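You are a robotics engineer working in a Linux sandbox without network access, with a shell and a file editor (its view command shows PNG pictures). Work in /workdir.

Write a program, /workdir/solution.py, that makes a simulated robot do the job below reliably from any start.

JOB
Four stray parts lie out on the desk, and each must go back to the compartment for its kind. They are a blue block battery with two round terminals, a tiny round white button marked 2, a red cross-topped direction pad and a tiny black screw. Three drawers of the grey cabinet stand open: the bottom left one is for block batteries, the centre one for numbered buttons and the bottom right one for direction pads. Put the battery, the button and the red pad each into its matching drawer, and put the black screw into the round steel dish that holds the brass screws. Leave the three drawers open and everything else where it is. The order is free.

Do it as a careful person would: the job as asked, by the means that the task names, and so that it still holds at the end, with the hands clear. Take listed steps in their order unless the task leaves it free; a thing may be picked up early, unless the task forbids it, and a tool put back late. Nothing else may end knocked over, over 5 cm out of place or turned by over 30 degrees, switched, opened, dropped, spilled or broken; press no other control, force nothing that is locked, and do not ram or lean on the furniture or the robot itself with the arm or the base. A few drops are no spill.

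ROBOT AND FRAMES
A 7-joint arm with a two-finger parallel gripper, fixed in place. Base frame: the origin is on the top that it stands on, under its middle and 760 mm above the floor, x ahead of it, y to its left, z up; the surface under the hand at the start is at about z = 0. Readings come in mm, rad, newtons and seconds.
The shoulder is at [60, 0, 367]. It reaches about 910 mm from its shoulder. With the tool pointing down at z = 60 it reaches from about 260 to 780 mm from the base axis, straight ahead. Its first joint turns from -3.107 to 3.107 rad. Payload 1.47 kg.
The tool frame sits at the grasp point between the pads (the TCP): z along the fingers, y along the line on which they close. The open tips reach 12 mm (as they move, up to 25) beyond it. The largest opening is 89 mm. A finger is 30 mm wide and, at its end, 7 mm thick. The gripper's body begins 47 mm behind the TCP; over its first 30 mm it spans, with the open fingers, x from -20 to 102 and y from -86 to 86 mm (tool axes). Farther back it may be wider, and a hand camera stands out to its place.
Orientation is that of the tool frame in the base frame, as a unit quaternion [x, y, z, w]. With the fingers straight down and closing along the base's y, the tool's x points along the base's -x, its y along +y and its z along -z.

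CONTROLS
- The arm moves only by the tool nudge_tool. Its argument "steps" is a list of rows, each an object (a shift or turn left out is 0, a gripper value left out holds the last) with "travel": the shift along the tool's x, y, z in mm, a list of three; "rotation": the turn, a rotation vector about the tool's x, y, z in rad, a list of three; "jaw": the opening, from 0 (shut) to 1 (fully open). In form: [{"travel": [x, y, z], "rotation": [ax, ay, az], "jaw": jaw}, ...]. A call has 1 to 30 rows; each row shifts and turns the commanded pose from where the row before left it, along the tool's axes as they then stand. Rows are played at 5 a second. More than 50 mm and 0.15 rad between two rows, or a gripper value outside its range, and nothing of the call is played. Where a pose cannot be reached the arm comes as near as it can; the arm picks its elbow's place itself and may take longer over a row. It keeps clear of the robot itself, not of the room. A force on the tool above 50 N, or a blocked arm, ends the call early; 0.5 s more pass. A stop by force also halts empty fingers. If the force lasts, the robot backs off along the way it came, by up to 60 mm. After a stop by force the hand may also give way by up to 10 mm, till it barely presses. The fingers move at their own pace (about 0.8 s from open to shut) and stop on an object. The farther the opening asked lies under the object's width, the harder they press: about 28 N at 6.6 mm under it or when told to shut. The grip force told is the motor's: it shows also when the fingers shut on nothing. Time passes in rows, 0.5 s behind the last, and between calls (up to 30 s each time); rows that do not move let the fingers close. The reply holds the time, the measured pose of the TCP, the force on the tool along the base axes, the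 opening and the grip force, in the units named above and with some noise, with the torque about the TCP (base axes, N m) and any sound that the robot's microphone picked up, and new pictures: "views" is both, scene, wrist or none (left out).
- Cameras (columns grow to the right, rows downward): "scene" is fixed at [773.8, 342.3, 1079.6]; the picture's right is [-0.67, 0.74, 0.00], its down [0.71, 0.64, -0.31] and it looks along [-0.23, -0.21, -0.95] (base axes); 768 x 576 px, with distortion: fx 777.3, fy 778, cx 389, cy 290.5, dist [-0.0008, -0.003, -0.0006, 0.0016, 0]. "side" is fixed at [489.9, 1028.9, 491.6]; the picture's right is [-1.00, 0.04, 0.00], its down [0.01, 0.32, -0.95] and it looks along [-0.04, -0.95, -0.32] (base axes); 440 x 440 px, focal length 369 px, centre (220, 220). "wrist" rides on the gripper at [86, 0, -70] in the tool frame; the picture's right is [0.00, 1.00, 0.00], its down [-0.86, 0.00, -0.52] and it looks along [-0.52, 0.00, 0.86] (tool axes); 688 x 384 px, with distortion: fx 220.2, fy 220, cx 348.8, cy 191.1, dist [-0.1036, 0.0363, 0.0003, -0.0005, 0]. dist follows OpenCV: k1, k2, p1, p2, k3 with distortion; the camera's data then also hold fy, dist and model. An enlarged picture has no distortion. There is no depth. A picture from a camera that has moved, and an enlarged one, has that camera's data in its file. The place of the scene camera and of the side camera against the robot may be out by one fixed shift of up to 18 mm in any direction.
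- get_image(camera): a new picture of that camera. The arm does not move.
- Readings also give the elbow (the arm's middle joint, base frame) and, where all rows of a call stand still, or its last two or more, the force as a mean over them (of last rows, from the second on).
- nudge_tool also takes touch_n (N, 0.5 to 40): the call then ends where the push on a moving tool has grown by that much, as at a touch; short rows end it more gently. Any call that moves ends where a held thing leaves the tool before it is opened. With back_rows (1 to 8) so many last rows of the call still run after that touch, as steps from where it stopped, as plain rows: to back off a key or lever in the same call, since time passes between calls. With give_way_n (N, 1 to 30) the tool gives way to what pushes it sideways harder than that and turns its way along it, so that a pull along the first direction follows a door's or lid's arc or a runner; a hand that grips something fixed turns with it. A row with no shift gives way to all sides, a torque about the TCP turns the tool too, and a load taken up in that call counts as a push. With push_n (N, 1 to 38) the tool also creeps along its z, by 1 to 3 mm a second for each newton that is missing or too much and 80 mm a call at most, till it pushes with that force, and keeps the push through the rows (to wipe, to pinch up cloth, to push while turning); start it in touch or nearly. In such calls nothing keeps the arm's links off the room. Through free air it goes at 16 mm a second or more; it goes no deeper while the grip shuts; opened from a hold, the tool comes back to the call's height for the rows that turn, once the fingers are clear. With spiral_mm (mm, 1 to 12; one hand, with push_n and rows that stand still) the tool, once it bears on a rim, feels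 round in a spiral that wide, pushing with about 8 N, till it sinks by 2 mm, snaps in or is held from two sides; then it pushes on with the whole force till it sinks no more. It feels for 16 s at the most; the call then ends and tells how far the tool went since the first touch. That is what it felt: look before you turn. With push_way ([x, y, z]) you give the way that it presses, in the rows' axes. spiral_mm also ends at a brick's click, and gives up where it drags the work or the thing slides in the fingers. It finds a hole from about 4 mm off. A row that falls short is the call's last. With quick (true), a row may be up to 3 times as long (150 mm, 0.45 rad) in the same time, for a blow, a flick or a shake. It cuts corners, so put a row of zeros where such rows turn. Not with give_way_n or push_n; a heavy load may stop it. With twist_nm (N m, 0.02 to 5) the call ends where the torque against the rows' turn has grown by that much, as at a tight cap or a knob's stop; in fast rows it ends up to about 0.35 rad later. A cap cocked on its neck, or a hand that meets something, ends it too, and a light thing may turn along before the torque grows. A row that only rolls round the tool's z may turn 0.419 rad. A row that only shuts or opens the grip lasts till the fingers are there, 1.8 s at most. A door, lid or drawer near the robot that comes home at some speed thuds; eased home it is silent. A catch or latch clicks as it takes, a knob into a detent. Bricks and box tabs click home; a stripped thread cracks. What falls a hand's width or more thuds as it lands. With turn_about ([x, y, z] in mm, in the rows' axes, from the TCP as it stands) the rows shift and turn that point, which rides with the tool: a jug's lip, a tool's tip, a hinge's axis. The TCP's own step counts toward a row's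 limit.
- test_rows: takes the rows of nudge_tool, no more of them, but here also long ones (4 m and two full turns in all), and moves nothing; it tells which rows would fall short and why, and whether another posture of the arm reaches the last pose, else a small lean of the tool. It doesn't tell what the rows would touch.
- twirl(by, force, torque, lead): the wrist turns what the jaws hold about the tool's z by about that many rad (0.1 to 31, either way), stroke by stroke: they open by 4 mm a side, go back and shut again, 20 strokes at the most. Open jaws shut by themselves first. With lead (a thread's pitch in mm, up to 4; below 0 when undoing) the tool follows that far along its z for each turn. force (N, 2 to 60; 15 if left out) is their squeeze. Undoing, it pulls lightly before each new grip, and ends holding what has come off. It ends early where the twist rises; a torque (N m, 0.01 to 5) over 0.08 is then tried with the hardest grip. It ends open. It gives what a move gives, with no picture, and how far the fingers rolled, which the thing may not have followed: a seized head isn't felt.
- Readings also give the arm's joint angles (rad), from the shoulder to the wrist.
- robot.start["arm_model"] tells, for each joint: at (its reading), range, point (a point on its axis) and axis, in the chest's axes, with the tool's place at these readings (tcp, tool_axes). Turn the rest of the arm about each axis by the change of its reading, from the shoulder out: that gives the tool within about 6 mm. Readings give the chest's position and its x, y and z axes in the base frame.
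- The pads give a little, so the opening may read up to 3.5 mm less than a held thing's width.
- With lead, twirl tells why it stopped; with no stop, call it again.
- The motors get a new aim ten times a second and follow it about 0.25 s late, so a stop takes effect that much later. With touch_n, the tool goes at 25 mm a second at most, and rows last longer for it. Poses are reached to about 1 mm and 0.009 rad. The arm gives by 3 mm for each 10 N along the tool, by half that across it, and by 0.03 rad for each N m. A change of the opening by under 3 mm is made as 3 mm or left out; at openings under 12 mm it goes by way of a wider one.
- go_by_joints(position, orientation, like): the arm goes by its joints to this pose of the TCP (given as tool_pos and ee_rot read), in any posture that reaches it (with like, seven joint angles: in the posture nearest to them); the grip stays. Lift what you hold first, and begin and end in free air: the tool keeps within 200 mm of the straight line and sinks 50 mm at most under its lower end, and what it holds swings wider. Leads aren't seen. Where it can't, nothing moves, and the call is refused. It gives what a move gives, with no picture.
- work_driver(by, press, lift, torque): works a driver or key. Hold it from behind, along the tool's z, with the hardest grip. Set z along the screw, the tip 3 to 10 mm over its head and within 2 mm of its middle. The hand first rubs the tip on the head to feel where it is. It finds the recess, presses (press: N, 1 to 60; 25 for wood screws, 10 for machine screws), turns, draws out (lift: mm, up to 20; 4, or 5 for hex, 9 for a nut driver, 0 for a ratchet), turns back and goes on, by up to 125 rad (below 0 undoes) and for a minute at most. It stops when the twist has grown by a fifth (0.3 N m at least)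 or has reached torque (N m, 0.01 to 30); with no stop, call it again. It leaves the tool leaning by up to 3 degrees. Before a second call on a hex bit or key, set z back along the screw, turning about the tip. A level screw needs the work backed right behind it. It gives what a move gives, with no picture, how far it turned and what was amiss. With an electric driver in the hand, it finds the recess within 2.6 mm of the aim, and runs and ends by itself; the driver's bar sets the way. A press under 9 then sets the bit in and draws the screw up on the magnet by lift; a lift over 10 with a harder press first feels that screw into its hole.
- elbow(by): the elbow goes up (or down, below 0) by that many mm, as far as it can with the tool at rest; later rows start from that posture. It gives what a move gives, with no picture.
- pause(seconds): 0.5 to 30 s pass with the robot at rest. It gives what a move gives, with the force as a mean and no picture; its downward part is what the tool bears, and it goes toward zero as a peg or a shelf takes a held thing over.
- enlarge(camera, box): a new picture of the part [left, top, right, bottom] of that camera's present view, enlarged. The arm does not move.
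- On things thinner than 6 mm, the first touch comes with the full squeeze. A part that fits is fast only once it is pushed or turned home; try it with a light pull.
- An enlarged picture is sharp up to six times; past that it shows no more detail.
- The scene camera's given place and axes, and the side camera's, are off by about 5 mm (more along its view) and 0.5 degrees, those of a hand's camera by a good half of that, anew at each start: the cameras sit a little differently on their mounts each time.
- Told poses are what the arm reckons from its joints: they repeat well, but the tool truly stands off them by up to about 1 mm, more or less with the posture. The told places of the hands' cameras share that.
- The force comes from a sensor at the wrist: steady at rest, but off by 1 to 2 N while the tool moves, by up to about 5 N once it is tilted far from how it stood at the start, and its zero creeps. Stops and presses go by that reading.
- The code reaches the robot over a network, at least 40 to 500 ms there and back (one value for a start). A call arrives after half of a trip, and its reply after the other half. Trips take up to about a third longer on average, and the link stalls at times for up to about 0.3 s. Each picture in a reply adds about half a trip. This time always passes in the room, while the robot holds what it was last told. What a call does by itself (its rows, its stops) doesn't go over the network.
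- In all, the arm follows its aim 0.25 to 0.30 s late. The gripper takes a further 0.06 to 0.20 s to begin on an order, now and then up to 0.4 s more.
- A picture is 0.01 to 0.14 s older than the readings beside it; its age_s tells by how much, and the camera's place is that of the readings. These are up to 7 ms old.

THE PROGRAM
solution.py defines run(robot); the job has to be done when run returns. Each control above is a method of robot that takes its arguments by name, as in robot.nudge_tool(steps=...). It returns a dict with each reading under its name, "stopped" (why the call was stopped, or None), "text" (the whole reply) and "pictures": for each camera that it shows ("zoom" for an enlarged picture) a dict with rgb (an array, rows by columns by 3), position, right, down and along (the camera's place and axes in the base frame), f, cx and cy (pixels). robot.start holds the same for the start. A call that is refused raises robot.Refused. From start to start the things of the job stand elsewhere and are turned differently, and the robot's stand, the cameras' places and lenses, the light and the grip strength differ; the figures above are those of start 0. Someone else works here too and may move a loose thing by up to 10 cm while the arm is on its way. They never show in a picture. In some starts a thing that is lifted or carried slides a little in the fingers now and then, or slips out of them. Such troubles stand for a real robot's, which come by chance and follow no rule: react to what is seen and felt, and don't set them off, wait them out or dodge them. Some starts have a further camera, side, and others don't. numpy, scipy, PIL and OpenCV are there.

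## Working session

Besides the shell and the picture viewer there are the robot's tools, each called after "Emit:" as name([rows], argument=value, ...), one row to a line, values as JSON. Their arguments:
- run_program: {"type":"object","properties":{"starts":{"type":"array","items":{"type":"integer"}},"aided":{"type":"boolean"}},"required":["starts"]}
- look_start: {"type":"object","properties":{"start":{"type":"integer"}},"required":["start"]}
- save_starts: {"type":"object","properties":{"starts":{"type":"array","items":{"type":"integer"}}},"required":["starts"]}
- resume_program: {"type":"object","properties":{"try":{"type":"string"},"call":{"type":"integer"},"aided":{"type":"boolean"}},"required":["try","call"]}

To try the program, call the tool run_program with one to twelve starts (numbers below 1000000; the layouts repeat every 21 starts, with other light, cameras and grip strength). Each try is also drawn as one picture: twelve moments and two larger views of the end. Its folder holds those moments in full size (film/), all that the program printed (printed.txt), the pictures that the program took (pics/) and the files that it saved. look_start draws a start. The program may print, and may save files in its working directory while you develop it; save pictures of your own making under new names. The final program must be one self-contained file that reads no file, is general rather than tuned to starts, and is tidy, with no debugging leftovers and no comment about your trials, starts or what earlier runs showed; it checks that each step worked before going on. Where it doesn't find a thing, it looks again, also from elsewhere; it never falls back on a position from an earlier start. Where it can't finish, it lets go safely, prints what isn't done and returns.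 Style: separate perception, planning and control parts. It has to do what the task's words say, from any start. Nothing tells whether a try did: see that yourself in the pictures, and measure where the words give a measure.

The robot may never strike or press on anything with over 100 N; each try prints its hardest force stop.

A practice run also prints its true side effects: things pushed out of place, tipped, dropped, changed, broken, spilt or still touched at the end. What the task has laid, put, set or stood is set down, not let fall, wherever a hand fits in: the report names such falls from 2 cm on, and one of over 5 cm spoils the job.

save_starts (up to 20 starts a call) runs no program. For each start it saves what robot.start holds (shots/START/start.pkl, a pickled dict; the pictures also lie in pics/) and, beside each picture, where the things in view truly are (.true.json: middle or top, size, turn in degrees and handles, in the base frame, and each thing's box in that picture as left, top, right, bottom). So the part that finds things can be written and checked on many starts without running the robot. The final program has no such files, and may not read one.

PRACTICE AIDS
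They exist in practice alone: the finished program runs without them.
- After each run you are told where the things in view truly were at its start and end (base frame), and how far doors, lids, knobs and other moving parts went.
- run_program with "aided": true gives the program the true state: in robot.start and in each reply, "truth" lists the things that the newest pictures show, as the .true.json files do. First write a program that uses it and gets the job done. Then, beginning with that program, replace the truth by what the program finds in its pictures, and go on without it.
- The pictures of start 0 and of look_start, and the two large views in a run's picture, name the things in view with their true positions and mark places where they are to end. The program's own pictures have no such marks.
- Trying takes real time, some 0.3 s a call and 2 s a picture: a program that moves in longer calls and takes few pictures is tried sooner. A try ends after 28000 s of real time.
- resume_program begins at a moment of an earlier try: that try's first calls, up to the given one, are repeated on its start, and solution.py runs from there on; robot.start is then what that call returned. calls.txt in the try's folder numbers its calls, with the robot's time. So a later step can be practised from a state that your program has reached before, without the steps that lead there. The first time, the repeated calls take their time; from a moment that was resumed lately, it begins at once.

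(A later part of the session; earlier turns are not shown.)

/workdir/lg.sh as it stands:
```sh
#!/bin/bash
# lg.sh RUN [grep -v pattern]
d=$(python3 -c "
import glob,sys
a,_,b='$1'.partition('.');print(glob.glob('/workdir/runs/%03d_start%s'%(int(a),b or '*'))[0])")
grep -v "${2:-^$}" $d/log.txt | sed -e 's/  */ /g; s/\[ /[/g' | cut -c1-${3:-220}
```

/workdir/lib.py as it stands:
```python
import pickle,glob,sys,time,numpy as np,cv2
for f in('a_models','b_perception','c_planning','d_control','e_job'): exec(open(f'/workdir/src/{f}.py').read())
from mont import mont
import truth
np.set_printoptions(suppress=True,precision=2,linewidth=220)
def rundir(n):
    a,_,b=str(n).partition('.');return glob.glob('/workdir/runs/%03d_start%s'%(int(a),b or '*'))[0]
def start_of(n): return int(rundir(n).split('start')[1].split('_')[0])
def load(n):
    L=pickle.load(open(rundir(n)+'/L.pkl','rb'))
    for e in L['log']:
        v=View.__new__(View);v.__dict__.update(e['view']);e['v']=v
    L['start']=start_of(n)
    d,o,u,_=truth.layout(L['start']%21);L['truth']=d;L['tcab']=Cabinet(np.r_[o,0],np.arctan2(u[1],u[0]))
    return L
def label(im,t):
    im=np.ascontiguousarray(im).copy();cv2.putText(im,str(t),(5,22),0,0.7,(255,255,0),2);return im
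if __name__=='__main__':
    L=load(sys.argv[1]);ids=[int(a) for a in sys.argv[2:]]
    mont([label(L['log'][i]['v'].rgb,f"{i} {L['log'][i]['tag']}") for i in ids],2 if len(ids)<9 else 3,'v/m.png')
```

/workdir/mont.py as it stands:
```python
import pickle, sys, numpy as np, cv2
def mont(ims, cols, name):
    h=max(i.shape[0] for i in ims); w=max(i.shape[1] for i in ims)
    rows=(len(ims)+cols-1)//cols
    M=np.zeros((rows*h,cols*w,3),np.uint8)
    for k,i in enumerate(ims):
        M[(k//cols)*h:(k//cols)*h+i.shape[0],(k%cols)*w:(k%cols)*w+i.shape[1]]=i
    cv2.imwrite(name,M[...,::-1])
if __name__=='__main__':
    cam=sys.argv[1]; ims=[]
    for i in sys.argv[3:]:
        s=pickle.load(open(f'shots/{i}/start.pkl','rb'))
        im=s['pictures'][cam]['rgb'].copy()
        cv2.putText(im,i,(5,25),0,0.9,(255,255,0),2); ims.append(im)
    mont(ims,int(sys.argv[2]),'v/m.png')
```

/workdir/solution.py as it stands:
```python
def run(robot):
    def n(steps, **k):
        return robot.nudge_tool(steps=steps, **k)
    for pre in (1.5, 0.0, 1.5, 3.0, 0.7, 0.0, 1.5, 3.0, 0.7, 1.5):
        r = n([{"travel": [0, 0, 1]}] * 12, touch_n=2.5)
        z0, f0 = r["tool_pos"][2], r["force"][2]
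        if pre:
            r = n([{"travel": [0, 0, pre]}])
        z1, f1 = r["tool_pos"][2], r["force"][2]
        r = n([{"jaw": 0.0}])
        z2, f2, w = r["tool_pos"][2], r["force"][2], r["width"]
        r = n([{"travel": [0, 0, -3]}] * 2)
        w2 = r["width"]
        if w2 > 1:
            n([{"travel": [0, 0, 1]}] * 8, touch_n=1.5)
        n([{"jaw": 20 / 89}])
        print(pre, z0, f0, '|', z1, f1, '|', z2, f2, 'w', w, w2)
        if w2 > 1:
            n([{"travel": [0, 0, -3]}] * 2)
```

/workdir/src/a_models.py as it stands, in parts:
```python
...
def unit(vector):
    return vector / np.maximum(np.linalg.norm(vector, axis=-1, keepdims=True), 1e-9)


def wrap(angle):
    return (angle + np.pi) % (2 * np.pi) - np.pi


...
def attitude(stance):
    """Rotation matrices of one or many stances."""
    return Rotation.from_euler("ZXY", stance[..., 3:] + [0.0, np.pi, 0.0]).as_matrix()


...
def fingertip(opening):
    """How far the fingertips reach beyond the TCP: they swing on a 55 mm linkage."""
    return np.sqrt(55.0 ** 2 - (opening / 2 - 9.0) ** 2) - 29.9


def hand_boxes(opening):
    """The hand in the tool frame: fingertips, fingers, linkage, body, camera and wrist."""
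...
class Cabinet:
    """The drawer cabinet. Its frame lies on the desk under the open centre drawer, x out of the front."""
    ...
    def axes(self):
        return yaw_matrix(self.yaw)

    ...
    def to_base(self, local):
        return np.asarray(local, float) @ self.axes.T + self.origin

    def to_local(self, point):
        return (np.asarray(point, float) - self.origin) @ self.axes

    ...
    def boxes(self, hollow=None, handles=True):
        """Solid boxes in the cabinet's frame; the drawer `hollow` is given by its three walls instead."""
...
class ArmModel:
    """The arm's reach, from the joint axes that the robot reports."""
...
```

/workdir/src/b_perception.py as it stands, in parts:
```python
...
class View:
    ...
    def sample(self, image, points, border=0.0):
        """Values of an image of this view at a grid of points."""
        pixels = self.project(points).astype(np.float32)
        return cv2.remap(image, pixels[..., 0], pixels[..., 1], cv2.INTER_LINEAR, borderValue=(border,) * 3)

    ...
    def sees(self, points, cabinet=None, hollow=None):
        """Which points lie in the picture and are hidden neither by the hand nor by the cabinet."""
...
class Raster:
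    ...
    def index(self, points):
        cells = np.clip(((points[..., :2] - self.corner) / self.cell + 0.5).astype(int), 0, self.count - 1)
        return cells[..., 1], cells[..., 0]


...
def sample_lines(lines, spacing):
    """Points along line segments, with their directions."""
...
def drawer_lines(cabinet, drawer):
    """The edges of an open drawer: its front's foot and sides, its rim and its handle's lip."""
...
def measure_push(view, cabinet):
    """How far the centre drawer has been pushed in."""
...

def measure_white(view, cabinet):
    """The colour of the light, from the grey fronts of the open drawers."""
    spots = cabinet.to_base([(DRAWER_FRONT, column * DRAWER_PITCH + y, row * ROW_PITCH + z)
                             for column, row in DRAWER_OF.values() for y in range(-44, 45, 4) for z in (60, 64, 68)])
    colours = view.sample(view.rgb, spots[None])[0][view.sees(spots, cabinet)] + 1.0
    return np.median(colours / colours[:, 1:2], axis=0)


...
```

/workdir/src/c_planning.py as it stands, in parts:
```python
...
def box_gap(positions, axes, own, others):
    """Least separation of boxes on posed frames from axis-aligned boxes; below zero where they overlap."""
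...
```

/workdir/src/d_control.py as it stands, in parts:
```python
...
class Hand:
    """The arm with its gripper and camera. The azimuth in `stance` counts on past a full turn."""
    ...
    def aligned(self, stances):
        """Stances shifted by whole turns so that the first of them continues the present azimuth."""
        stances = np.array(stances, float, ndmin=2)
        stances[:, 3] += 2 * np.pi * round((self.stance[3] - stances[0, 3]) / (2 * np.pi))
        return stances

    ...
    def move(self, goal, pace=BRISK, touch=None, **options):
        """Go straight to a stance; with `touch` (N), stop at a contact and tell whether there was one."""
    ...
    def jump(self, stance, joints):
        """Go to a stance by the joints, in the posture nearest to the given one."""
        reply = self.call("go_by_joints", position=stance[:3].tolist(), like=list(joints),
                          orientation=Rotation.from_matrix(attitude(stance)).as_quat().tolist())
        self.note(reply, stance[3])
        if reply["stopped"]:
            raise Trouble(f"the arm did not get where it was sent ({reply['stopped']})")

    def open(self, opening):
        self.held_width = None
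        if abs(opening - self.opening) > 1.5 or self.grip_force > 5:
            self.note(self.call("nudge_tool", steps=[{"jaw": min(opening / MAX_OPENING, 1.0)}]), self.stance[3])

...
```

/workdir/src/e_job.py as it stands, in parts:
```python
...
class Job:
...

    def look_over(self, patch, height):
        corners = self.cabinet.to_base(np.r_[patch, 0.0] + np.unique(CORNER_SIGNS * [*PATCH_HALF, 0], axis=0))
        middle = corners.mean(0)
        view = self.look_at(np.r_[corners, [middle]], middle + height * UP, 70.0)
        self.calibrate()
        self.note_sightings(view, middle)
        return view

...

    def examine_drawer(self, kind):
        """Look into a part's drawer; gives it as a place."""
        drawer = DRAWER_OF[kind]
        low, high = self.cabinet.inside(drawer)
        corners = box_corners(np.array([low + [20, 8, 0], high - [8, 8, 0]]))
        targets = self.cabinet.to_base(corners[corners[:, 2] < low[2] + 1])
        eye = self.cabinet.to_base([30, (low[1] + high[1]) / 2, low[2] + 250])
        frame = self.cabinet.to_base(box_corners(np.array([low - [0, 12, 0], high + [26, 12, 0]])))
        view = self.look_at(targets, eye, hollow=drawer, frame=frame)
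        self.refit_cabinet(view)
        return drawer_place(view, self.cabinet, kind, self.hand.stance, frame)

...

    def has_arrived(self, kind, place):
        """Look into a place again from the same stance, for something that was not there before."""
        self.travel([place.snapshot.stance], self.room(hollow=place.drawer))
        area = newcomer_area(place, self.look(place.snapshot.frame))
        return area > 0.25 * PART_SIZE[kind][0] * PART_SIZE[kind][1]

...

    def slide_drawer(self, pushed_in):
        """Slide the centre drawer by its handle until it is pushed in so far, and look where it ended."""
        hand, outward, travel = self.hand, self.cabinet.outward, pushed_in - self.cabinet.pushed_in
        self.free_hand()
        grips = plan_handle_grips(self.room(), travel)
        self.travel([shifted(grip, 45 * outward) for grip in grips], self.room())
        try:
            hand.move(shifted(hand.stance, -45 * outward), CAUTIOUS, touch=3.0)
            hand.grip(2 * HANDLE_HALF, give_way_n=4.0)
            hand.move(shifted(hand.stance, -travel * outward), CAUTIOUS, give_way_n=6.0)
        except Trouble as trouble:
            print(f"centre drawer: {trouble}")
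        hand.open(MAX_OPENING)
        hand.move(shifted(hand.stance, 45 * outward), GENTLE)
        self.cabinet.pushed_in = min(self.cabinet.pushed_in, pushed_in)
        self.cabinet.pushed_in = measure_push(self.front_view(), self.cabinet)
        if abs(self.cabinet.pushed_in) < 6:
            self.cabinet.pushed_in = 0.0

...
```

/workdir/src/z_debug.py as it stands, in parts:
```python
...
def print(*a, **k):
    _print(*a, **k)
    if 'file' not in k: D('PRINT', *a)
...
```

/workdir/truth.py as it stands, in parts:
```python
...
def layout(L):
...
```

```bash
cd /workdir && python3 -c "
exec(open('lib.py').read().split('if __name__')[0])
s=pickle.load(open('shots/13/start.pkl','rb'));m=s['arm_model']
print({k:v for k,v in m.items() if k not in('at','range','point','axis')})
a=ArmModel(s);print(a.__dict__)
for n in range(21):
    d,o,u,_=truth.layout(n);c=Cabinet(np.r_[o,0],np.arctan2(u[1],u[0]));b=d.get('block battery')
    print(n,'shoulder',c.to_local([60,0,0])[:2].round(),'batt',b and c.to_local(b['centre'])[:2].round(), b and round((b['yaw']-np.degrees(c.yaw))%180))
"; python3 lib.py 12.14 9 18 24 11; sed -n '/^def drawer_lines/,/^def guess_cab/p' src/b_perception.py | head -30
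```

```text
{'slides': [False, False, False, False, False, False, False], 'tcp': [360.4, 352.9, 55.0], 'tool_axes': [[-1.0, 0.0003, -0.0007], [0.0003, 1.0, 0.0005], [0.0007, 0.0005, -1.0]]}
{'shoulder': array([ 60.  ,   0.01, 367.2 ]), 'span': np.float64(648.8965465972361), 'wrist_back': np.float64(246.86362), 'wrist_aside': np.float64(75.95817982679938)}
0 shoulder [429. 593.] batt [349. -49.] 56
1 shoulder [429. 542.] batt [ 338. -143.] 92
2 shoulder [379. 543.] batt [256.  33.] 78
3 shoulder [379. 543.] batt [338. -52.] 79
4 shoulder [379. 593.] batt [ 210. -159.] 159
5 shoulder [429. 593.] batt [222. -86.] 165
6 shoulder [429. 593.] batt [264.  39.] 96
7 shoulder [379. 543.] batt [ 184. -132.] 26
8 shoulder [429. 542.] batt [293. -52.] 36
9 shoulder [429. 542.] batt [296. -37.] 31
10 shoulder [379. 543.] batt [202. -96.] 27
11 shoulder [464. 593.] batt [267. 193.] 145
12 shoulder [411. 285.] batt [ 330. -166.] 115
13 shoulder [429. 493.] batt [52. 14.] 46
14 shoulder [429. 542.] batt [79. 34.] 58
15 shoulder [429. 542.] batt [317. 132.] 147
16 shoulder [412. 285.] batt [ 214. -170.] 55
17 shoulder [472. 525.] batt [ 299. -136.] 175
18 shoulder [429. 493.] batt [-4. 36.] 151
19 shoulder [429. 493.] batt [322. -77.] 156
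20 shoulder [379. 593.] batt [333.  53.] 136
def drawer_lines(cabinet, drawer):
    """The edges of an open drawer: its front's foot and sides, its rim and its handle's lip."""
    y, z, front = drawer[0] * DRAWER_PITCH, drawer[1] * ROW_PITCH, cabinet.front(drawer)
    foot, rim, lip = z + DRAWER_BOTTOM, z + DRAWER_RIM, front + HANDLE_DEPTH
    lines = [[(front, y - 45, foot), (front, y + 45, foot)], [(front - 2, y - 45, rim), (front - 2, y + 45, rim)],
             [(lip, y - 28, z + HANDLE_HEIGHT), (lip, y + 28, z + HANDLE_HEIGHT)]]
    for side in (-1, 1):
        edge, wall = y + side * DRAWER_HALF, y + side * (DRAWER_HALF - 1)
        lines.append([(front - 2, edge, foot + 5), (front - 2, edge, rim - 5)])
        lines.append([(max(front - 100, CABINET_FRONT + 2), wall, rim), (front - 7, wall, rim)])
    return lines


def fit_cabinet(views, guess, reaches=(6.0, 4.0, 2.5, 2.0)):
    """Refine a cabinet pose on the edges of its open drawers; also gives the share of edges found.

    What error is left in the place and the aim of the hand's camera is fitted along with it.
    """
    points, directions = sample_lines(sum((drawer_lines(guess, d) for d in DRAWER_OF.values()), []), 5.0)

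    def posed(values):
        return replace(guess, origin=np.r_[values[:2], 0.0], yaw=values[2])

    def model(view, values):
        shift, turn = values[3:].reshape(2, 3) @ view.tool[1].T
        edges = posed(values).to_base(points) - shift
        return edges - np.cross(turn, edges - view.position), directions @ posed(values).axes.T

    def visible(view, _, values):
        return view.sees(posed(values).to_base(points), posed(values))
```

View /workdir/v/m.png

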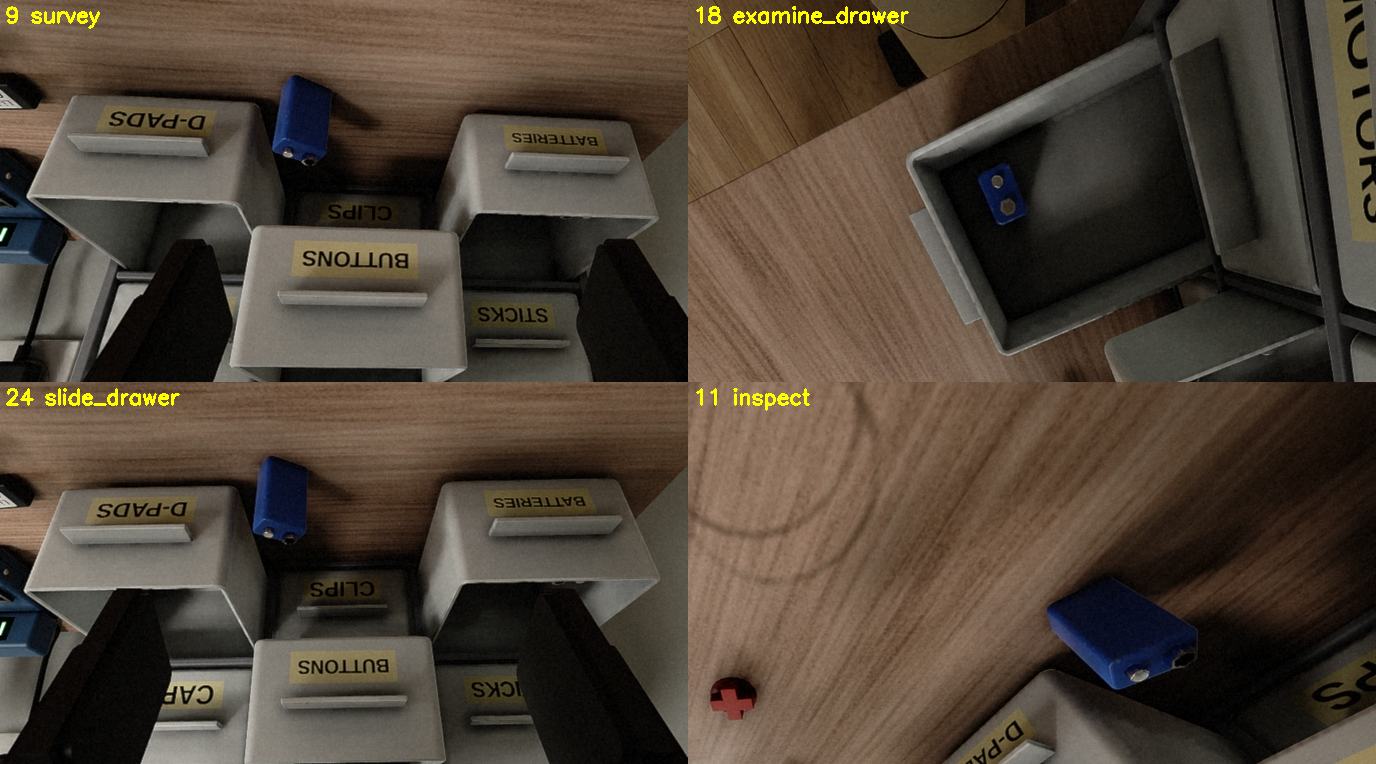

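```bash
cd /workdir && sed -n '1,/^def fit_edges/p' src/b_perception.py; sed -n '/^def fit_cabinet/,/^def measure_push/p' src/b_perception.py | tail -12
```

```text
# ======================================================================================================
# Perception
# ======================================================================================================

class View:
    """A picture with its camera. For the hand's camera, `tool` is the TCP, its axes and the opening."""

    def __init__(self, picture, tool=None, mount_error=np.zeros(3)):
        self.rgb = picture["rgb"]
        self.axes = np.array([picture["right"], picture["down"], picture["along"]], float).T
        self.told_position = np.array(picture["position"], float)
        self.focal = np.array([picture["f"], picture.get("fy") or picture["f"]], float)
        self.centre = np.array([picture["cx"], picture["cy"]], float)
        self.distortion = picture.get("dist")
        self.tool = tool
        self.mount_error = mount_error

    @property
    def position(self):
        return self.told_position + (0.0 if self.tool is None else self.tool[1] @ self.mount_error)

    @property
    def size(self):
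        return np.array(self.rgb.shape[1::-1])

    def project(self, points):
        """Pixels of points; those behind or far beside the camera come out far outside the picture."""
        local = (np.asarray(points, float) - self.position) @ self.axes
        flat = local[..., :2] / np.maximum(local[..., 2:], 1e-3)
        square = np.minimum((flat ** 2).sum(-1, keepdims=True), 9.0)
        if self.distortion is not None:
            flat = flat * (1 + self.distortion[0] * square + self.distortion[1] * square ** 2)
        return np.where(local[..., 2:] > 1.0, np.clip(flat * self.focal + self.centre, -1e4, 1e4), -1e4)

    def on_level(self, pixels, height):
        """Where the rays of pixels of an undistorted picture meet a level plane."""
        rays = self.rays(pixels)
        return self.position + rays * (height - self.position[2]) / np.minimum(rays[..., 2:], -1e-3)

    def mm_per_pixel(self, points):
        return (np.asarray(points) - self.position) @ self.axes[:, 2] / self.focal[0]

    def sample(self, image, points, border=0.0):
        """Values of an image of this view at a grid of points."""
        pixels = self.project(points).astype(np.float32)
        return cv2.remap(image, pixels[..., 0], pixels[..., 1], cv2.INTER_LINEAR, borderValue=(border,) * 3)

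    def logs(self, blur=0.8, white=1.0, black=10):
        """Logarithms of the three colours, whose differences depend little on the amount of light."""
        return np.log(cv2.GaussianBlur((self.rgb / white).astype(np.float32), (0, 0), blur) + black)

    def rays(self, pixels):
        """Directions through pixels of an undistorted picture, scaled to unit depth."""
        flat = (np.asarray(pixels, float) - self.centre) / self.focal
        return np.concatenate([flat, np.ones_like(flat[..., :1])], axis=-1) @ self.axes.T

    def outline(self, corner_sets):
        """Mask of the pixels that convex bodies cover."""
        mask = np.zeros(self.rgb.shape[:2], np.uint8)
        for corners in corner_sets:
            ahead = corners[(corners - self.position) @ self.axes[:, 2] > 5]
            if len(ahead) >= 3:
                cv2.fillConvexPoly(mask, cv2.convexHull((self.project(ahead) * 8).astype(np.int32)), 1, shift=3)
        return mask > 0

    def hand_mask(self):
        if self.tool is None:
            return np.zeros(self.rgb.shape[:2], bool)
        tcp, axes, opening = self.tool
        boxes = hand_boxes(opening)[:13] + np.array([[-2.0], [2.0]])
        return self.outline(box_corners(boxes) @ axes.T + tcp)

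    def sees(self, points, cabinet=None, hollow=None):
        """Which points lie in the picture and are hidden neither by the hand nor by the cabinet."""
        pixels = self.project(points).round().astype(int)
        seen = ((pixels >= 2) & (pixels < self.size - 2)).all(-1)
        pixels = np.clip(pixels, 0, self.size - 1)
        seen &= ~self.hand_mask()[pixels[..., 1], pixels[..., 0]]
        if cabinet is not None:
            seen &= ~sight_blocked(cabinet.to_local(self.position), cabinet.to_local(points),
                                   cabinet.boxes(hollow) + np.array([[0.8], [-0.8]]))
        return seen


def sight_blocked(eyes, points, boxes):
    """Whether the lines from eyes to points pass through any of the axis-aligned boxes."""
    inverse = 1 / np.where(np.abs(points - eyes) < 1e-6, 1e-6, points - eyes)
    blocked = np.zeros(inverse.shape[:-1], bool)
    for low, high in boxes:
        first, second = (low - eyes) * inverse, (high - eyes) * inverse
        enter, leave = np.minimum(first, second).max(-1), np.maximum(first, second).min(-1)
        blocked |= (enter < leave) & (enter < 1) & (leave > 0)
    return blocked


class Raster:
    """A square grid on a level plane; rows run along y and columns along x."""

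    def __init__(self, centre, half_width, cell):
        self.cell = cell
        self.count = int(2 * half_width / cell) + 1
        self.corner = np.asarray(centre, float)[:2] - half_width

    def points(self, height):
        x, y = np.meshgrid(*(start + self.cell * np.arange(self.count) for start in self.corner))
        return np.stack([x, y, np.full_like(x, height)], axis=-1)

    def index(self, points):
        cells = np.clip(((points[..., :2] - self.corner) / self.cell + 0.5).astype(int), 0, self.count - 1)
        return cells[..., 1], cells[..., 0]


def disc(radius):
    size = 2 * max(int(round(radius)), 0) + 1
    return cv2.getStructuringElement(cv2.MORPH_ELLIPSE, (size, size))


def morph(mask, operation, radius):
    return cv2.morphologyEx(mask.astype(np.uint8), operation, disc(radius)) > 0


def local_background(logs, pixels):
    """Median of a log image over windows about `pixels` wide."""
    shrink = max(pixels / 31, 1.0)
    small = cv2.resize(logs, None, fx=1 / shrink, fy=1 / shrink, interpolation=cv2.INTER_AREA)
    coded = np.clip((small - 2.2) * 72 + 0.5, 0, 255).astype(np.uint8)
    median = cv2.medianBlur(coded, int(pixels / shrink) | 1).astype(np.float32) / 72 + 2.2
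    return cv2.resize(median, logs.shape[1::-1], interpolation=cv2.INTER_LINEAR)


def sample_lines(lines, spacing):
    """Points along line segments, with their directions."""
    points, directions = [], []
    for start, end in np.array(lines, float):
        count = max(int(np.linalg.norm(end - start) / spacing), 3)
        points.append(np.linspace(start, end, count))
        directions.append(np.tile(unit(end - start), (count, 1)))
    return np.concatenate(points), np.concatenate(directions)


def fit_edges(views, model, start, spread, reaches, visible):
        edges = posed(values).to_base(points) - shift
        return edges - np.cross(turn, edges - view.position), directions @ posed(values).axes.T

    def visible(view, _, values):
        return view.sees(posed(values).to_base(points), posed(values))

    start, spread = np.r_[guess.origin[:2], guess.yaw, np.zeros(6)], np.r_[10, 10, 0.06, [0.3] * 3, [0.001] * 3]
    values, share = fit_edges(views, model, start, spread, reaches, visible)
    return posed(values), share


def measure_push(view, cabinet):
```

```bash
cd /workdir && python3 - <<'EOF'
import re
p='src/b_perception.py';s=open(p).read()
a=s.index('def measure_push');b=s.index('def measure_white')
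s=s[:a]+'''def measure_push(view, cabinet):
    """How far the centre drawer has been pushed in: where its front's outline lies best on a picture's edges."""
    logs, pushes, scores = view.logs(1.0), np.arange(-6.0, 121.0), []
    for push in pushes:
        moved = replace(cabinet, pushed_in=push)
        front, handle = moved.front(CENTRE_DRAWER), ROW_PITCH + HANDLE_HEIGHT
        ends = [[(front + 2, y, handle), (front + HANDLE_DEPTH, y, handle)] for y in (-HANDLE_HALF, HANDLE_HALF)]
        points, directions = sample_lines(drawer_lines(moved, CENTRE_DRAWER, 25.0) + ends, 2.0)
        points, directions = moved.to_base(points), directions @ moved.axes.T
        across = 1.5 * unit(np.cross(directions, points - view.position))
        before, after = view.sample(logs, np.array([points - across, points + across]))
        steps = np.tanh(np.linalg.norm(after - before, axis=1) / 0.25)[view.sees(points, moved)]
        scores.append(steps.sum() / max(len(steps), 0.4 * len(points)))
    return float(pushes[np.argmax(scores)])


'''+s[b:]
s=s.replace('''def drawer_lines(cabinet, drawer):
    """The edges of an open drawer: its front's foot and sides, its rim and its handle's lip."""''','''def drawer_lines(cabinet, drawer, depth=100.0):
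    """The edges of an open drawer: its front's foot and sides, its rim back to a depth, and its handle's lip."""''').replace("(max(front - 100, CABINET_FRONT + 2)","(max(front - depth, CABINET_FRONT + 2)")
open(p,'w').write(s)
EOF
cat > t21.py <<'EOF'
exec(open('lib.py').read().split("if __name__")[0])
for r in sys.argv[1:]:
    L=load(r);out=[]
    for i,e in enumerate(L['log']):
        if not e['cab'] or e['tag'] not in('survey','slide_drawer','examine_drawer','has_arrived','look_over'): continue
        c=Cabinet(*e['cab'][:2]);v=e['v']
        if v.sees(c.to_base([[75,-40,153],[75,40,153],[20,0,153]])).mean()<0.6: continue
        out.append('%d:%s%s=%.0f'%(i,e['tag'][:4],c.to_local(v.position).round(-1).astype(int).tolist(),measure_push(v,c)))
    print(r,' '.join(out).replace(', ',','))
EOF
python3 t21.py 12.11 12.14
```

```text
12.11 9:surv[300,0,180]=9 14:exam[30,0,340]=4 17:has_[30,0,340]=5
12.14 9:surv[300,0,170]=16 24:slid[300,0,170]=53 26:slid[300,0,170]=55 27:slid[300,0,170]=54 28:slid[300,0,170]=55 31:slid[300,0,170]=54 36:slid[300,0,170]=54 41:exam[30,0,340]=53 44:exam[20,-10,340]=55 47:exam[20,-10,340]=55 53:exam[20,0,340]=55 56:exam[20,0,340]=56 59:exam[20,0,340]=57
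```

```bash
cd /workdir && ./lg.sh 12.11 'find_parts\|find_dish' 150 | sed -n '8,44p' | grep -v 'test_rows' | cut -c1-105 | head -40; python3 lib.py 12.11 9 10 13 14
```

```text
 fit_cabinet [Cab([155.8 -747.8] 45.37), 0.84] 0.1s
 measure_white [1. 1. 1.] 0.0s
 #6 nudge 24 [273.6 163.4 301.5] w 88.7 F [0.2 0.1 0.5] q [-0.9 0.1 -0.4 2. 0.3 1.2 1.1] 
 #7 nudge 24 [298.6 51.9 293.6] w 88.7 F [0.2 0.1 0.3] q [-0.9 0.3 -0.2 1.7 0.1 1.1 -0.2] 
 #8 nudge 24 [326.8 -60.8 286.5] w 88.7 F [-0.1 0.3 0.6] q [-1.2 0.8 0.1 1. 0.2 1.4 -1.8] 
LOOK 2 look_over f 466 eye [385. -68. 380.] [397. -0. 18.]
LOOK 3 look_at_fingers f 522 eye [385. -68. 380.] [397. -0. 18.]
 measure_mount_error [[1.4 -1.4 -2.4], 1.00] 0.2s
 #12 nudge 13 [150.9 -22.3 280.2] w 88.7 F [0.5 -0.4 0.7] q [-1.3 0.7 -0. 1.2 0.4 1.1 -1.3] 
LOOK 4 look_over f 360 eye [181. -67. 380.] [349. -0. 21.]
 #15 nudge 12 [146.7 221.8 279.9] w 88.7 F [0.4 0.3 0.1] q [-1.5 0.1 -0.2 2.2 0.5 0.9 -1.7] 
LOOK 5 look_over f 368 eye [172. 175. 380.] [343. 0. 22.]
 #18 nudge 11 [147.3 459.7 279.2] w 88.7 F [0.2 -0.2 0.3] q [-1.8 -0.3 -0.4 2.5 0.3 1. -2. ] 
LOOK 6 look_over f 378 eye [169. 415. 381.] [340. -0. 24.]
 #21 nudge 15 [359.8 358.5 272.9] w 88.7 F [0.1 0.1 0.4] q [-1.4 -0.5 -0.1 2.7 0.3 1.2 -2.3] 
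LOOK 7 look_over f 493 eye [406. 358. 377.] [399. -2. 26.]
 #24 nudge 9 [324.7 175.1 287.2] w 88.7 F [0.3 0. 0.3] q [-1.2 0. -0. 2.1 0.3 1.1 -2.1] 
LOOK 8 look_over f 477 eye [388. 171. 381.] [400. 0. 15.]
 #27 nudge 12 [189.9 7.6 152. ] w 88.7 F [0.4 0.2 0. ] q [-1. 0.8 -0.2 1.6 -0.5 0.8 -1.5] 
LOOK 9 survey f 459 eye [298. 1. 178.] [401. -0. -26.]
 fit_cabinet [Cab([148.5 -752.3] 45.19), 0.75] 0.3s
 #30 nudge 18 [156.7 -21.4 177.8] w 88.7 F [0.2 0.2 0.3] q [-1.1 1. -0.1 1. 0. 1.1 -1. ] 
 #31 nudge 18 [113.6 -49.1 203.7] w 88.7 F [0.3 -0.1 0.1] q [-1.1 0.9 -0.3 1.2 0.2 0.8 -0.1] 
 #32 nudge 5 [58.6 -49. 191.2] w 88.7 F [0.6 0. 0.1] q [-1.2 1. -0.3 1. 0.2 0.9 -0.2] 
LOOK 10 examine_drawer f 392 eye [40. -112. 284.] [288. -7. 16.]
 fit_cabinet [Cab([148.2 -748.1] 45.06), 0.73] 0.4s
 #35 nudge 5 [94. 6.7 191.6] w 88.7 F [0.4 0.1 0.1] q [-1.1 0.7 -0.3 1.5 0.2 0.6 -0.2] 
 #36 nudge 15 [302.3 267.8 141.3] w 88.7 F [0.4 0. 0.1] q [-0.8 0. -0.4 2.7 0. 0.4 -0. ] 
LOOK 11 inspect f 481 eye [265. 192. 218.] [289. -0. 3.]
 plan_transfer [Rel(w 18 gtilt 60 gcost 7 at [55. -96. 62.] [-177. 3. 60.] fall 28 sink 0 cost 44), Route
 #39 nudge 1 [302.1 267.7 141.2] w 33.1 F [0.4 0.1 0.1] q [-0.8 0. -0.4 2.7 0. 0.4 -0. ] 
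 #40 nudge 18 [310.7 212.9 135.7] w 33.1 F [0.5 -0.3 -0.2] q [-0.5 0.2 -0.6 2.6 -1.2 0.4 2.2] 
 #41 nudge 18 [319.7 156.6 129.5] w 33.1 F [0.5 -0.1 -0.7] q [-0.4 0.8 -0.4 1.8 -0.5 1.3 2.5] 
 #42 nudge 4 [319.9 157.2 84.1] w 33.1 F [0.5 0.1 -0.6] q [-0.4 0.9 -0.4 1.7 -0.5 1.3 2.5] 
LOOK 12 still_there f 669 eye [333. 146. 197.] [190. 0. 60.]
 still_there [3.4 0.1 0. ] 0.3s
 #44 nudge 10 4.0 [280. 183.1 56. ] w 33.1 F [0.9 -0.1 -0.4] q [-0.5 0.9 -0.4 1.8 -0.5 1.2 2.6] 
```

View /workdir/v/m.png

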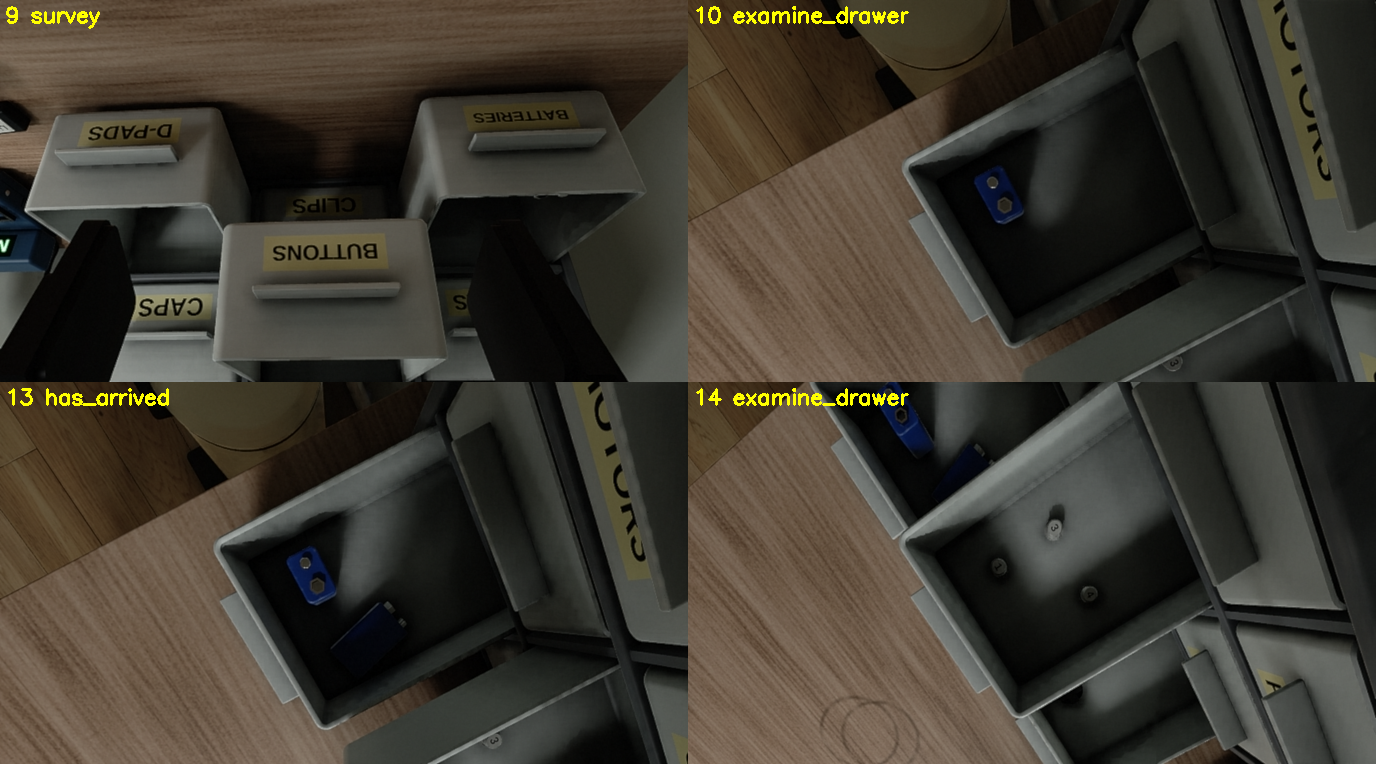

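```bash
cd /workdir && cat > t22.py <<'EOF'
exec(open('lib.py').read().split("if __name__")[0])
c=Cabinet(np.array([148.2,-748.1,0]),np.radians(45.06));t=Cabinet(np.array([151.,-747,0]),np.radians(45))
P=[[162.1,-94.3,137],[62.8,-94.3,136.9],[63.6,-94.9,92.2]]
st=np.array([np.r_[c.to_base(p),c.yaw+np.radians(-177),np.radians(3),np.radians(60)] for p in P])
S=np.vstack([np.linspace(st[0],st[1],20),np.linspace(st[1],st[2],20)])
B=t.boxes((-1,0));cen=[b for b in B if abs(b[:,1].mean())<1 and 80<b[:,2].mean()<160 and b[1,0]>0]
for name,bs in(('centre',cen),('all',B)):
  print(name)
  for i,hb in enumerate(hand_boxes(24.5)):
    g=box_gap(t.to_local(S[:,:3]),t.axes.T@attitude(S),hb[None],np.array(bs))
    if g.min()<15: print(i,hb.tolist(),round(float(g.min()),1),g.argmin())
EOF
python3 t22.py; ls v | head -50; ls
```

```text
centre
3 [[-16.0, 12.25, -18.996106695426413], [16.0, 27.25, 14.003893304573587]] 10.3 22
5 [[-15.0, 10.25, -28.996106695426413], [15.0, 34.25, -18.996106695426413]] 2.7 24
7 [[-15.0, 8.25, -46.99610669542641], [15.0, 43.25, -28.996106695426413]] 0.5 24
9 [[-7.5, 32.25, -54.99610669542641], [7.5, 52.25, -36.99610669542641]] 5.7 35
11 [[-7.5, 40.0, -69.99610669542642], [7.5, 64.25, -43.99610669542641]] 0.6 35
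12 [[-23.0, -52.0, -75.0], [29.0, 52.0, -45.0]] 5.5 39
all
0 [[-15.5, -19.75, 14.003893304573587], [15.5, -12.25, 25.003893304573587]] 14.3 39
1 [[-15.5, 12.25, 14.003893304573587], [15.5, 19.75, 25.003893304573587]] 10.1 39
2 [[-16.0, -27.25, -18.996106695426413], [16.0, -12.25, 14.003893304573587]] 3.8 39
3 [[-16.0, 12.25, -18.996106695426413], [16.0, 27.25, 14.003893304573587]] 1.9 39
5 [[-15.0, 10.25, -28.996106695426413], [15.0, 34.25, -18.996106695426413]] 2.7 24
7 [[-15.0, 8.25, -46.99610669542641], [15.0, 43.25, -28.996106695426413]] 0.5 24
9 [[-7.5, 32.25, -54.99610669542641], [7.5, 52.25, -36.99610669542641]] 5.7 35
11 [[-7.5, 40.0, -69.99610669542642], [7.5, 64.25, -43.99610669542641]] 0.6 35
12 [[-23.0, -52.0, -75.0], [29.0, 52.0, -45.0]] 5.5 39
c.png
m.png
m1.png
m2.png
m3.png
base.py
build.sh
collect.py
expl.py
expl2.py
lg.sh
lib.py
meas.py
meas2.py
mont.py
mount0.npy
mounts.pkl
pics
runs
shots
solution.py
src
start0
summ.py
t1.py
t10.py
t11.py
t12.py
t13.py
t14.py
t15.py
t16.py
t17.py
t18.py
t19.py
t2.py
t20.py
t21.py
t22.py
t3.py
t4.py
t5.py
t6.py
t7.py
t8.py
t9.py
truth.py
v
```

```bash
cd /workdir && python3 -c "
exec(open('lib.py').read().split('if __name__')[0])
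d,o,u,_=truth.layout(12);print(o,u)"; cat src/a_models.py src/b_perception.py src/c_planning.py src/d_control.py > solution.py; cat >> solution.py <<'EOF'
def run(robot):
    h = Hand(robot); c = Cabinet(np.array([471., 285., 0]), np.pi)
    def S(x, y, z, az, tilt=0.): return h.aligned(np.r_[c.to_base([x, y, z]), c.yaw + az, 0, tilt])[0]
    h.move(np.r_[h.stance[:2], 400, h.stance[3:]])
    h.jump(np.r_[300, 120, 380, c.yaw, 0, 0], [0.3, -0.4, 0.0, 2.1, 0.0, 1.4, 0.0])
    w = 24.0
    h.open(w); tip = fingertip(w)
    h.move(S(45, 125, 300, 0))
    for az, name, ds in ((0, 'y', (6, 14, 22, 30, 38, 46, 54, 62, 70, 78, 86, 94, 102, 112, 125)), (np.pi / 2, '-x', (6, 30, 50, 62, 70, 78, 90, 102, 112, 125))):
        h.move(S(45, 125, 240, az))
        y = 125; out = []
        for d in ds:
            z = 153 - d + tip
            h.move(S(45, y, h.stance[2], az)); h.move(S(45, y, z, az), 3.0, touch=2.0)
            t = h.move(S(45, 56, z, az), 1.5, touch=1.5)
            p = c.to_local(h.stance[:3]); y = min(p[1] + 25, 128)
            out.append('%.0f:%.1f%s' % (153 - p[2] + tip, p[1] - 54 - (h.opening / 2 if az == 0 else 0), '' if t else '?'))
        print(name, h.opening, ' '.join(out))
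        h.move(S(45, y, h.stance[2], az)); h.move(S(45, y, 240, az))
EOF
```

```text
[471. 285.] [-1. -0.]
```

Emit:
run_program(starts=[12], aided=true)

```text
start 12: the program crashed; ended at 112 s after 57 calls; force stops 0; side effects: none; picture: runs/014_start12/film.png
truly, at the start (base frame, mm): block battery middle [141.0, 451.0, 24.0], turned -65.0 degrees; bottom left spares cabinet drawer inside top [471.0, 401.0, 12.0], turned -90.0 degrees; face button middle [239.0, 117.0, 5.0], turned 62.0 degrees; middle middle spares cabinet drawer inside top [471.0, 285.0, 89.0], turned -90.0 degrees; red direction pad middle [293.0, 167.0, 4.0], turned -141.0 degrees; bottom right spares cabinet drawer inside top [471.0, 169.0, 12.0], turned -90.0 degrees; screw dish middle [61.0, -249.0, 12.0], turned -89.0 degrees; black spare shell middle [577.0, 230.0, 620.0], turned -90.0 degrees; top middle spares cabinet drawer middle [590.0, 285.0, 184.0], slid to 0.0 (shut 0.0, open 125.0); middle middle spares cabinet drawer middle [470.0, 285.0, 107.0], slid to 120.0 (shut 0.0, open 125.0); face button middle [431.0, 307.0, 94.0], turned -90.0 degrees; top left spares cabinet drawer middle [590.0, 401.0, 184.0], slid to 0.0 (shut 0.0, open 125.0); top right spares cabinet drawer middle [590.0, 169.0, 184.0], slid to 0.0 (shut 0.0, open 125.0); face button middle [471.0, 307.0, 94.0], turned -90.0 degrees; blue spare shell middle [577.0, 40.0, 620.0], turned -90.0 degrees; middle left spares cabinet drawer middle [590.0, 401.0, 107.0], slid to 0.0 (shut 0.0, open 125.0)
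truly, at the end (base frame, mm): block battery middle [141.0, 451.0, 24.0], turned -65.0 degrees; face button middle [239.0, 117.0, 5.0], turned 62.0 degrees; red direction pad middle [293.0, 167.0, 4.0], turned -141.0 degrees; bottom right spares cabinet drawer inside top [471.0, 169.0, 12.0], turned -90.0 degrees; screw dish middle [61.0, -249.0, 12.0], turned -89.0 degrees; top right spares cabinet drawer middle [590.0, 169.0, 184.0], slid to 0.0 (shut 0.0, open 125.0); middle middle spares cabinet drawer middle [470.0, 285.0, 107.0], slid to 119.4 (shut 0.0, open 125.0); middle right spares cabinet drawer middle [590.0, 169.0, 107.0], slid to 0.0 (shut 0.0, open 125.0); face button middle [472.0, 307.0, 94.0], turned -90.0 degrees; top middle spares cabinet drawer middle [590.0, 285.0, 184.0], slid to 0.0 (shut 0.0, open 125.0); bottom right spares cabinet drawer middle [470.0, 169.0, 30.0], slid to 120.0 (shut 0.0, open 125.0); black direction pad middle [431.0, 191.0, 16.0], turned -90.0 degrees; black cell pack middle [405.0, 60.0, 5.0], turned -84.0 degrees; blue cell pack middle [363.0, 56.0, 5.0], turned -95.0 degrees; white cell pack middle [321.0, 52.0, 5.0], turned -87.0 degrees; bottom middle spares cabinet drawer middle [590.0, 285.0, 30.0], slid to 0.0 (shut 0.0, open 125.0)
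truly, parts that move: top middle spares cabinet drawer slides from 0 (shut) to 125 (open) mm: 0 at the start, 0 to 0 on the way, 0 at the end; middle middle spares cabinet drawer slides from 0 (shut) to 125 (open) mm: 120 at the start, 119.4 to 120 on the way, 119.4 at the end; top left spares cabinet drawer slides from 0 (shut) to 125 (open) mm: 0 at the start, 0 to 0 on the way, 0 at the end; top right spares cabinet drawer slides from 0 (shut) to 125 (open) mm: 0 at the start, 0 to 0 on the way, 0 at the end; middle left spares cabinet drawer slides from 0 (shut) to 125 (open) mm: 0 at the start, 0 to 0 on the way, 0 at the end; middle right spares cabinet drawer slides from 0 (shut) to 125 (open) mm: 0 at the start, 0 to 0 on the way, 0 at the end; bottom right spares cabinet drawer slides from 0 (shut) to 125 (open) mm: 120 at the start, 120 to 120 on the way, 120 at the end; bottom middle spares cabinet drawer slides from 0 (shut) to 125 (open) mm: 0 at the start, 0 to 0 on the way, 0 at the end
y 23.7 5:7.3 14:14.4 22:14.3 30:14.2 38:14.2 46:18.1 55:27.2 62:39.1 71:51.6 78:51.3 86:51.3 94:51.6 102:51.5 111:51.8 125:51.6
Traceback (most recent call last):
  File "solution.py", line 1361, in run
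    h.move(S(45, 125, 240, az))
    ~~~~~~^^^^^^^^^^^^^^^^^^^^^
  File "solution.py", line 1292, in move
    raise Trouble(f"the arm did not get where it was sent ({reply['stopped']})")
<run_path>.Trouble: the arm did not get where it was sent (None)
```

```bash
cd /workdir && cat src/a_models.py src/b_perception.py src/c_planning.py src/d_control.py > solution.py; cat >> solution.py <<'EOF'
def run(robot):
    h = Hand(robot); c = Cabinet(np.array([471., 285., 0]), np.pi)
    def S(x, y, z, az, tilt=0.): return h.aligned(np.r_[c.to_base([x, y, z]), c.yaw + az, 0, tilt])[0]
    h.move(np.r_[h.stance[:2], 400, h.stance[3:]])
    for az, name, w, X, ds in ((np.pi / 2, '-x', 24., 45, (6, 30, 58, 66, 74, 82, 92, 102, 112, 125)), (np.pi / 2, '-x knuckle', 60., 75 + 62, (60, 70, 80, 90)),
                               (np.pi / 2, '-x knuckle2', 24., 75 + 40, (60, 66, 72, 80, 90)),
                               (-np.pi / 2, '+x', 24., 45, (6, 30, 58, 66, 74, 82)), (0, 'y', 24., 45, (10, 42, 50, 58, 64, 67))):
        if abs(wrap(h.stance[3] - c.yaw - az)) > 0.1:
            h.move(np.r_[300, 120, 380, h.stance[3:]])
            h.jump(np.r_[300, 120, 380, c.yaw + az, 0, 0], [0.3, -0.4, 0.0, 2.1, 0.0, 1.4, 0.0])
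        h.open(w); tip = fingertip(w)
        h.move(S(X, 128, 240, az))
        y = 128; out = []
        for d in ds:
            z = 153 - d + tip
            h.move(S(X, y, h.stance[2], az)); h.move(S(X, y, z, az), 3.0, touch=2.0)
            t = h.move(S(X, 50, z, az), 1.5, touch=1.5)
            p = c.to_local(h.stance[:3]); y = min(p[1] + 25, 128)
            out.append('%.0f:%.1f%s' % (153 - p[2] + tip, p[1] - 54 - (h.opening / 2 if az == 0 else 0), '' if t else '?'))
        print(name, h.opening, ' '.join(out))
        h.move(S(X, y, h.stance[2], az)); h.move(S(X, y, 240, az))
EOF
```

```text
(no output)
```

Emit:
run_program(starts=[12], aided=true)

```text
start 12: the program crashed; ended at 4 s after 3 calls; force stops 0; side effects: none; picture: runs/015_start12/film.png
truly, at the start (base frame, mm): block battery middle [141.0, 451.0, 24.0], turned -65.0 degrees; bottom left spares cabinet drawer inside top [471.0, 401.0, 12.0], turned -90.0 degrees; face button middle [239.0, 117.0, 5.0], turned 62.0 degrees; middle middle spares cabinet drawer inside top [471.0, 285.0, 89.0], turned -90.0 degrees; red direction pad middle [293.0, 167.0, 4.0], turned -141.0 degrees; bottom right spares cabinet drawer inside top [471.0, 169.0, 12.0], turned -90.0 degrees; screw dish middle [61.0, -249.0, 12.0], turned -89.0 degrees; black spare shell middle [577.0, 230.0, 620.0], turned -90.0 degrees; top middle spares cabinet drawer middle [590.0, 285.0, 184.0], slid to 0.0 (shut 0.0, open 125.0); middle middle spares cabinet drawer middle [470.0, 285.0, 107.0], slid to 120.0 (shut 0.0, open 125.0); face button middle [431.0, 307.0, 94.0], turned -90.0 degrees; top left spares cabinet drawer middle [590.0, 401.0, 184.0], slid to 0.0 (shut 0.0, open 125.0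); top right spares cabinet drawer middle [590.0, 169.0, 184.0], slid to 0.0 (shut 0.0, open 125.0); face button middle [471.0, 307.0, 94.0], turned -90.0 degrees; blue spare shell middle [577.0, 40.0, 620.0], turned -90.0 degrees; middle left spares cabinet drawer middle [590.0, 401.0, 107.0], slid to 0.0 (shut 0.0, open 125.0)
truly, at the end (base frame, mm): block battery middle [141.0, 451.0, 24.0], turned -65.0 degrees; face button middle [239.0, 117.0, 5.0], turned 62.0 degrees; middle middle spares cabinet drawer inside top [471.0, 285.0, 89.0], turned -90.0 degrees; red direction pad middle [293.0, 167.0, 4.0], turned -141.0 degrees; bottom right spares cabinet drawer inside top [471.0, 169.0, 12.0], turned -90.0 degrees; screw dish middle [61.0, -249.0, 12.0], turned -89.0 degrees; top right spares cabinet drawer middle [590.0, 169.0, 184.0], slid to 0.0 (shut 0.0, open 125.0); middle middle spares cabinet drawer middle [470.0, 285.0, 107.0], slid to 120.0 (shut 0.0, open 125.0); face button middle [431.0, 307.0, 94.0], turned -90.0 degrees; blue spare shell middle [577.0, 40.0, 620.0], turned -90.0 degrees; white cell pack middle [321.0, 52.0, 5.0], turned -87.0 degrees; face button middle [471.0, 307.0, 94.0], turned -90.0 degrees; black spare shell middle [577.0, 230.0, 620.0], turned -90.0 degrees; blue cell pack middle [363.0, 56.0, 5.0], turned -95.0 degrees; top middle spares cabinet drawer middle [590.0, 285.0, 184.0], slid to 0.0 (shut 0.0, open 125.0); bottom right spares cabinet drawer middle [470.0, 169.0, 30.0], slid to 120.0 (shut 0.0, open 125.0)
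truly, parts that move: top middle spares cabinet drawer slides from 0 (shut) to 125 (open) mm: 0 at the start, 0 to 0 on the way, 0 at the end; middle middle spares cabinet drawer slides from 0 (shut) to 125 (open) mm: 120 at the start, 120 to 120 on the way, 120 at the end; top left spares cabinet drawer slides from 0 (shut) to 125 (open) mm: 0 at the start, 0 to 0 on the way, 0 at the end; top right spares cabinet drawer slides from 0 (shut) to 125 (open) mm: 0 at the start, 0 to 0 on the way, 0 at the end; middle left spares cabinet drawer slides from 0 (shut) to 125 (open) mm: 0 at the start, 0 to 0 on the way, 0 at the end; middle right spares cabinet drawer slides from 0 (shut) to 125 (open) mm: 0 at the start, 0 to 0 on the way, 0 at the end; bottom right spares cabinet drawer slides from 0 (shut) to 125 (open) mm: 120 at the start, 120 to 120 on the way, 120 at the end
Traceback (most recent call last):
  File "solution.py", line 1238, in call
    return getattr(self.robot, control)(**arguments)
           ~~~~~~~~~~~~~~~~~~~~~~~~~~~~^^^^^^^^^^^^^
Refused: it found no way there; nothing moved

The above exception was the direct cause of the following exception:

Traceback (most recent call last):
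  File "solution.py", line 1361, in run
    h.jump(np.r_[300, 120, 380, c.yaw + az, 0, 0], [0.3, -0.4, 0.0, 2.1, 0.0, 1.4, 0.0])
    ~~~~~~^^^^^^^^^^^^^^^^^^^^^^^^^^^^^^^^^^^^^^^^^^^^^^^^^^^^^^^^^^^^^^^^^^^^^^^^^^^^^^
  File "solution.py", line 1309, in jump
    reply = self.call("go_by_joints", position=stance[:3].tolist(), like=list(joints),
  File "solution.py", line 1240, in call
    raise Trouble(f"the robot refused {control}: {refusal}") from refusal
<run_path>.Trouble: the robot refused go_by_joints: it found no way there; nothing moved
```

```bash
cd /workdir && sed -i 's/np.r_\[300, 120, 380/np.r_[330, 280, 380/g' solution.py
```

```text
(no output)
```

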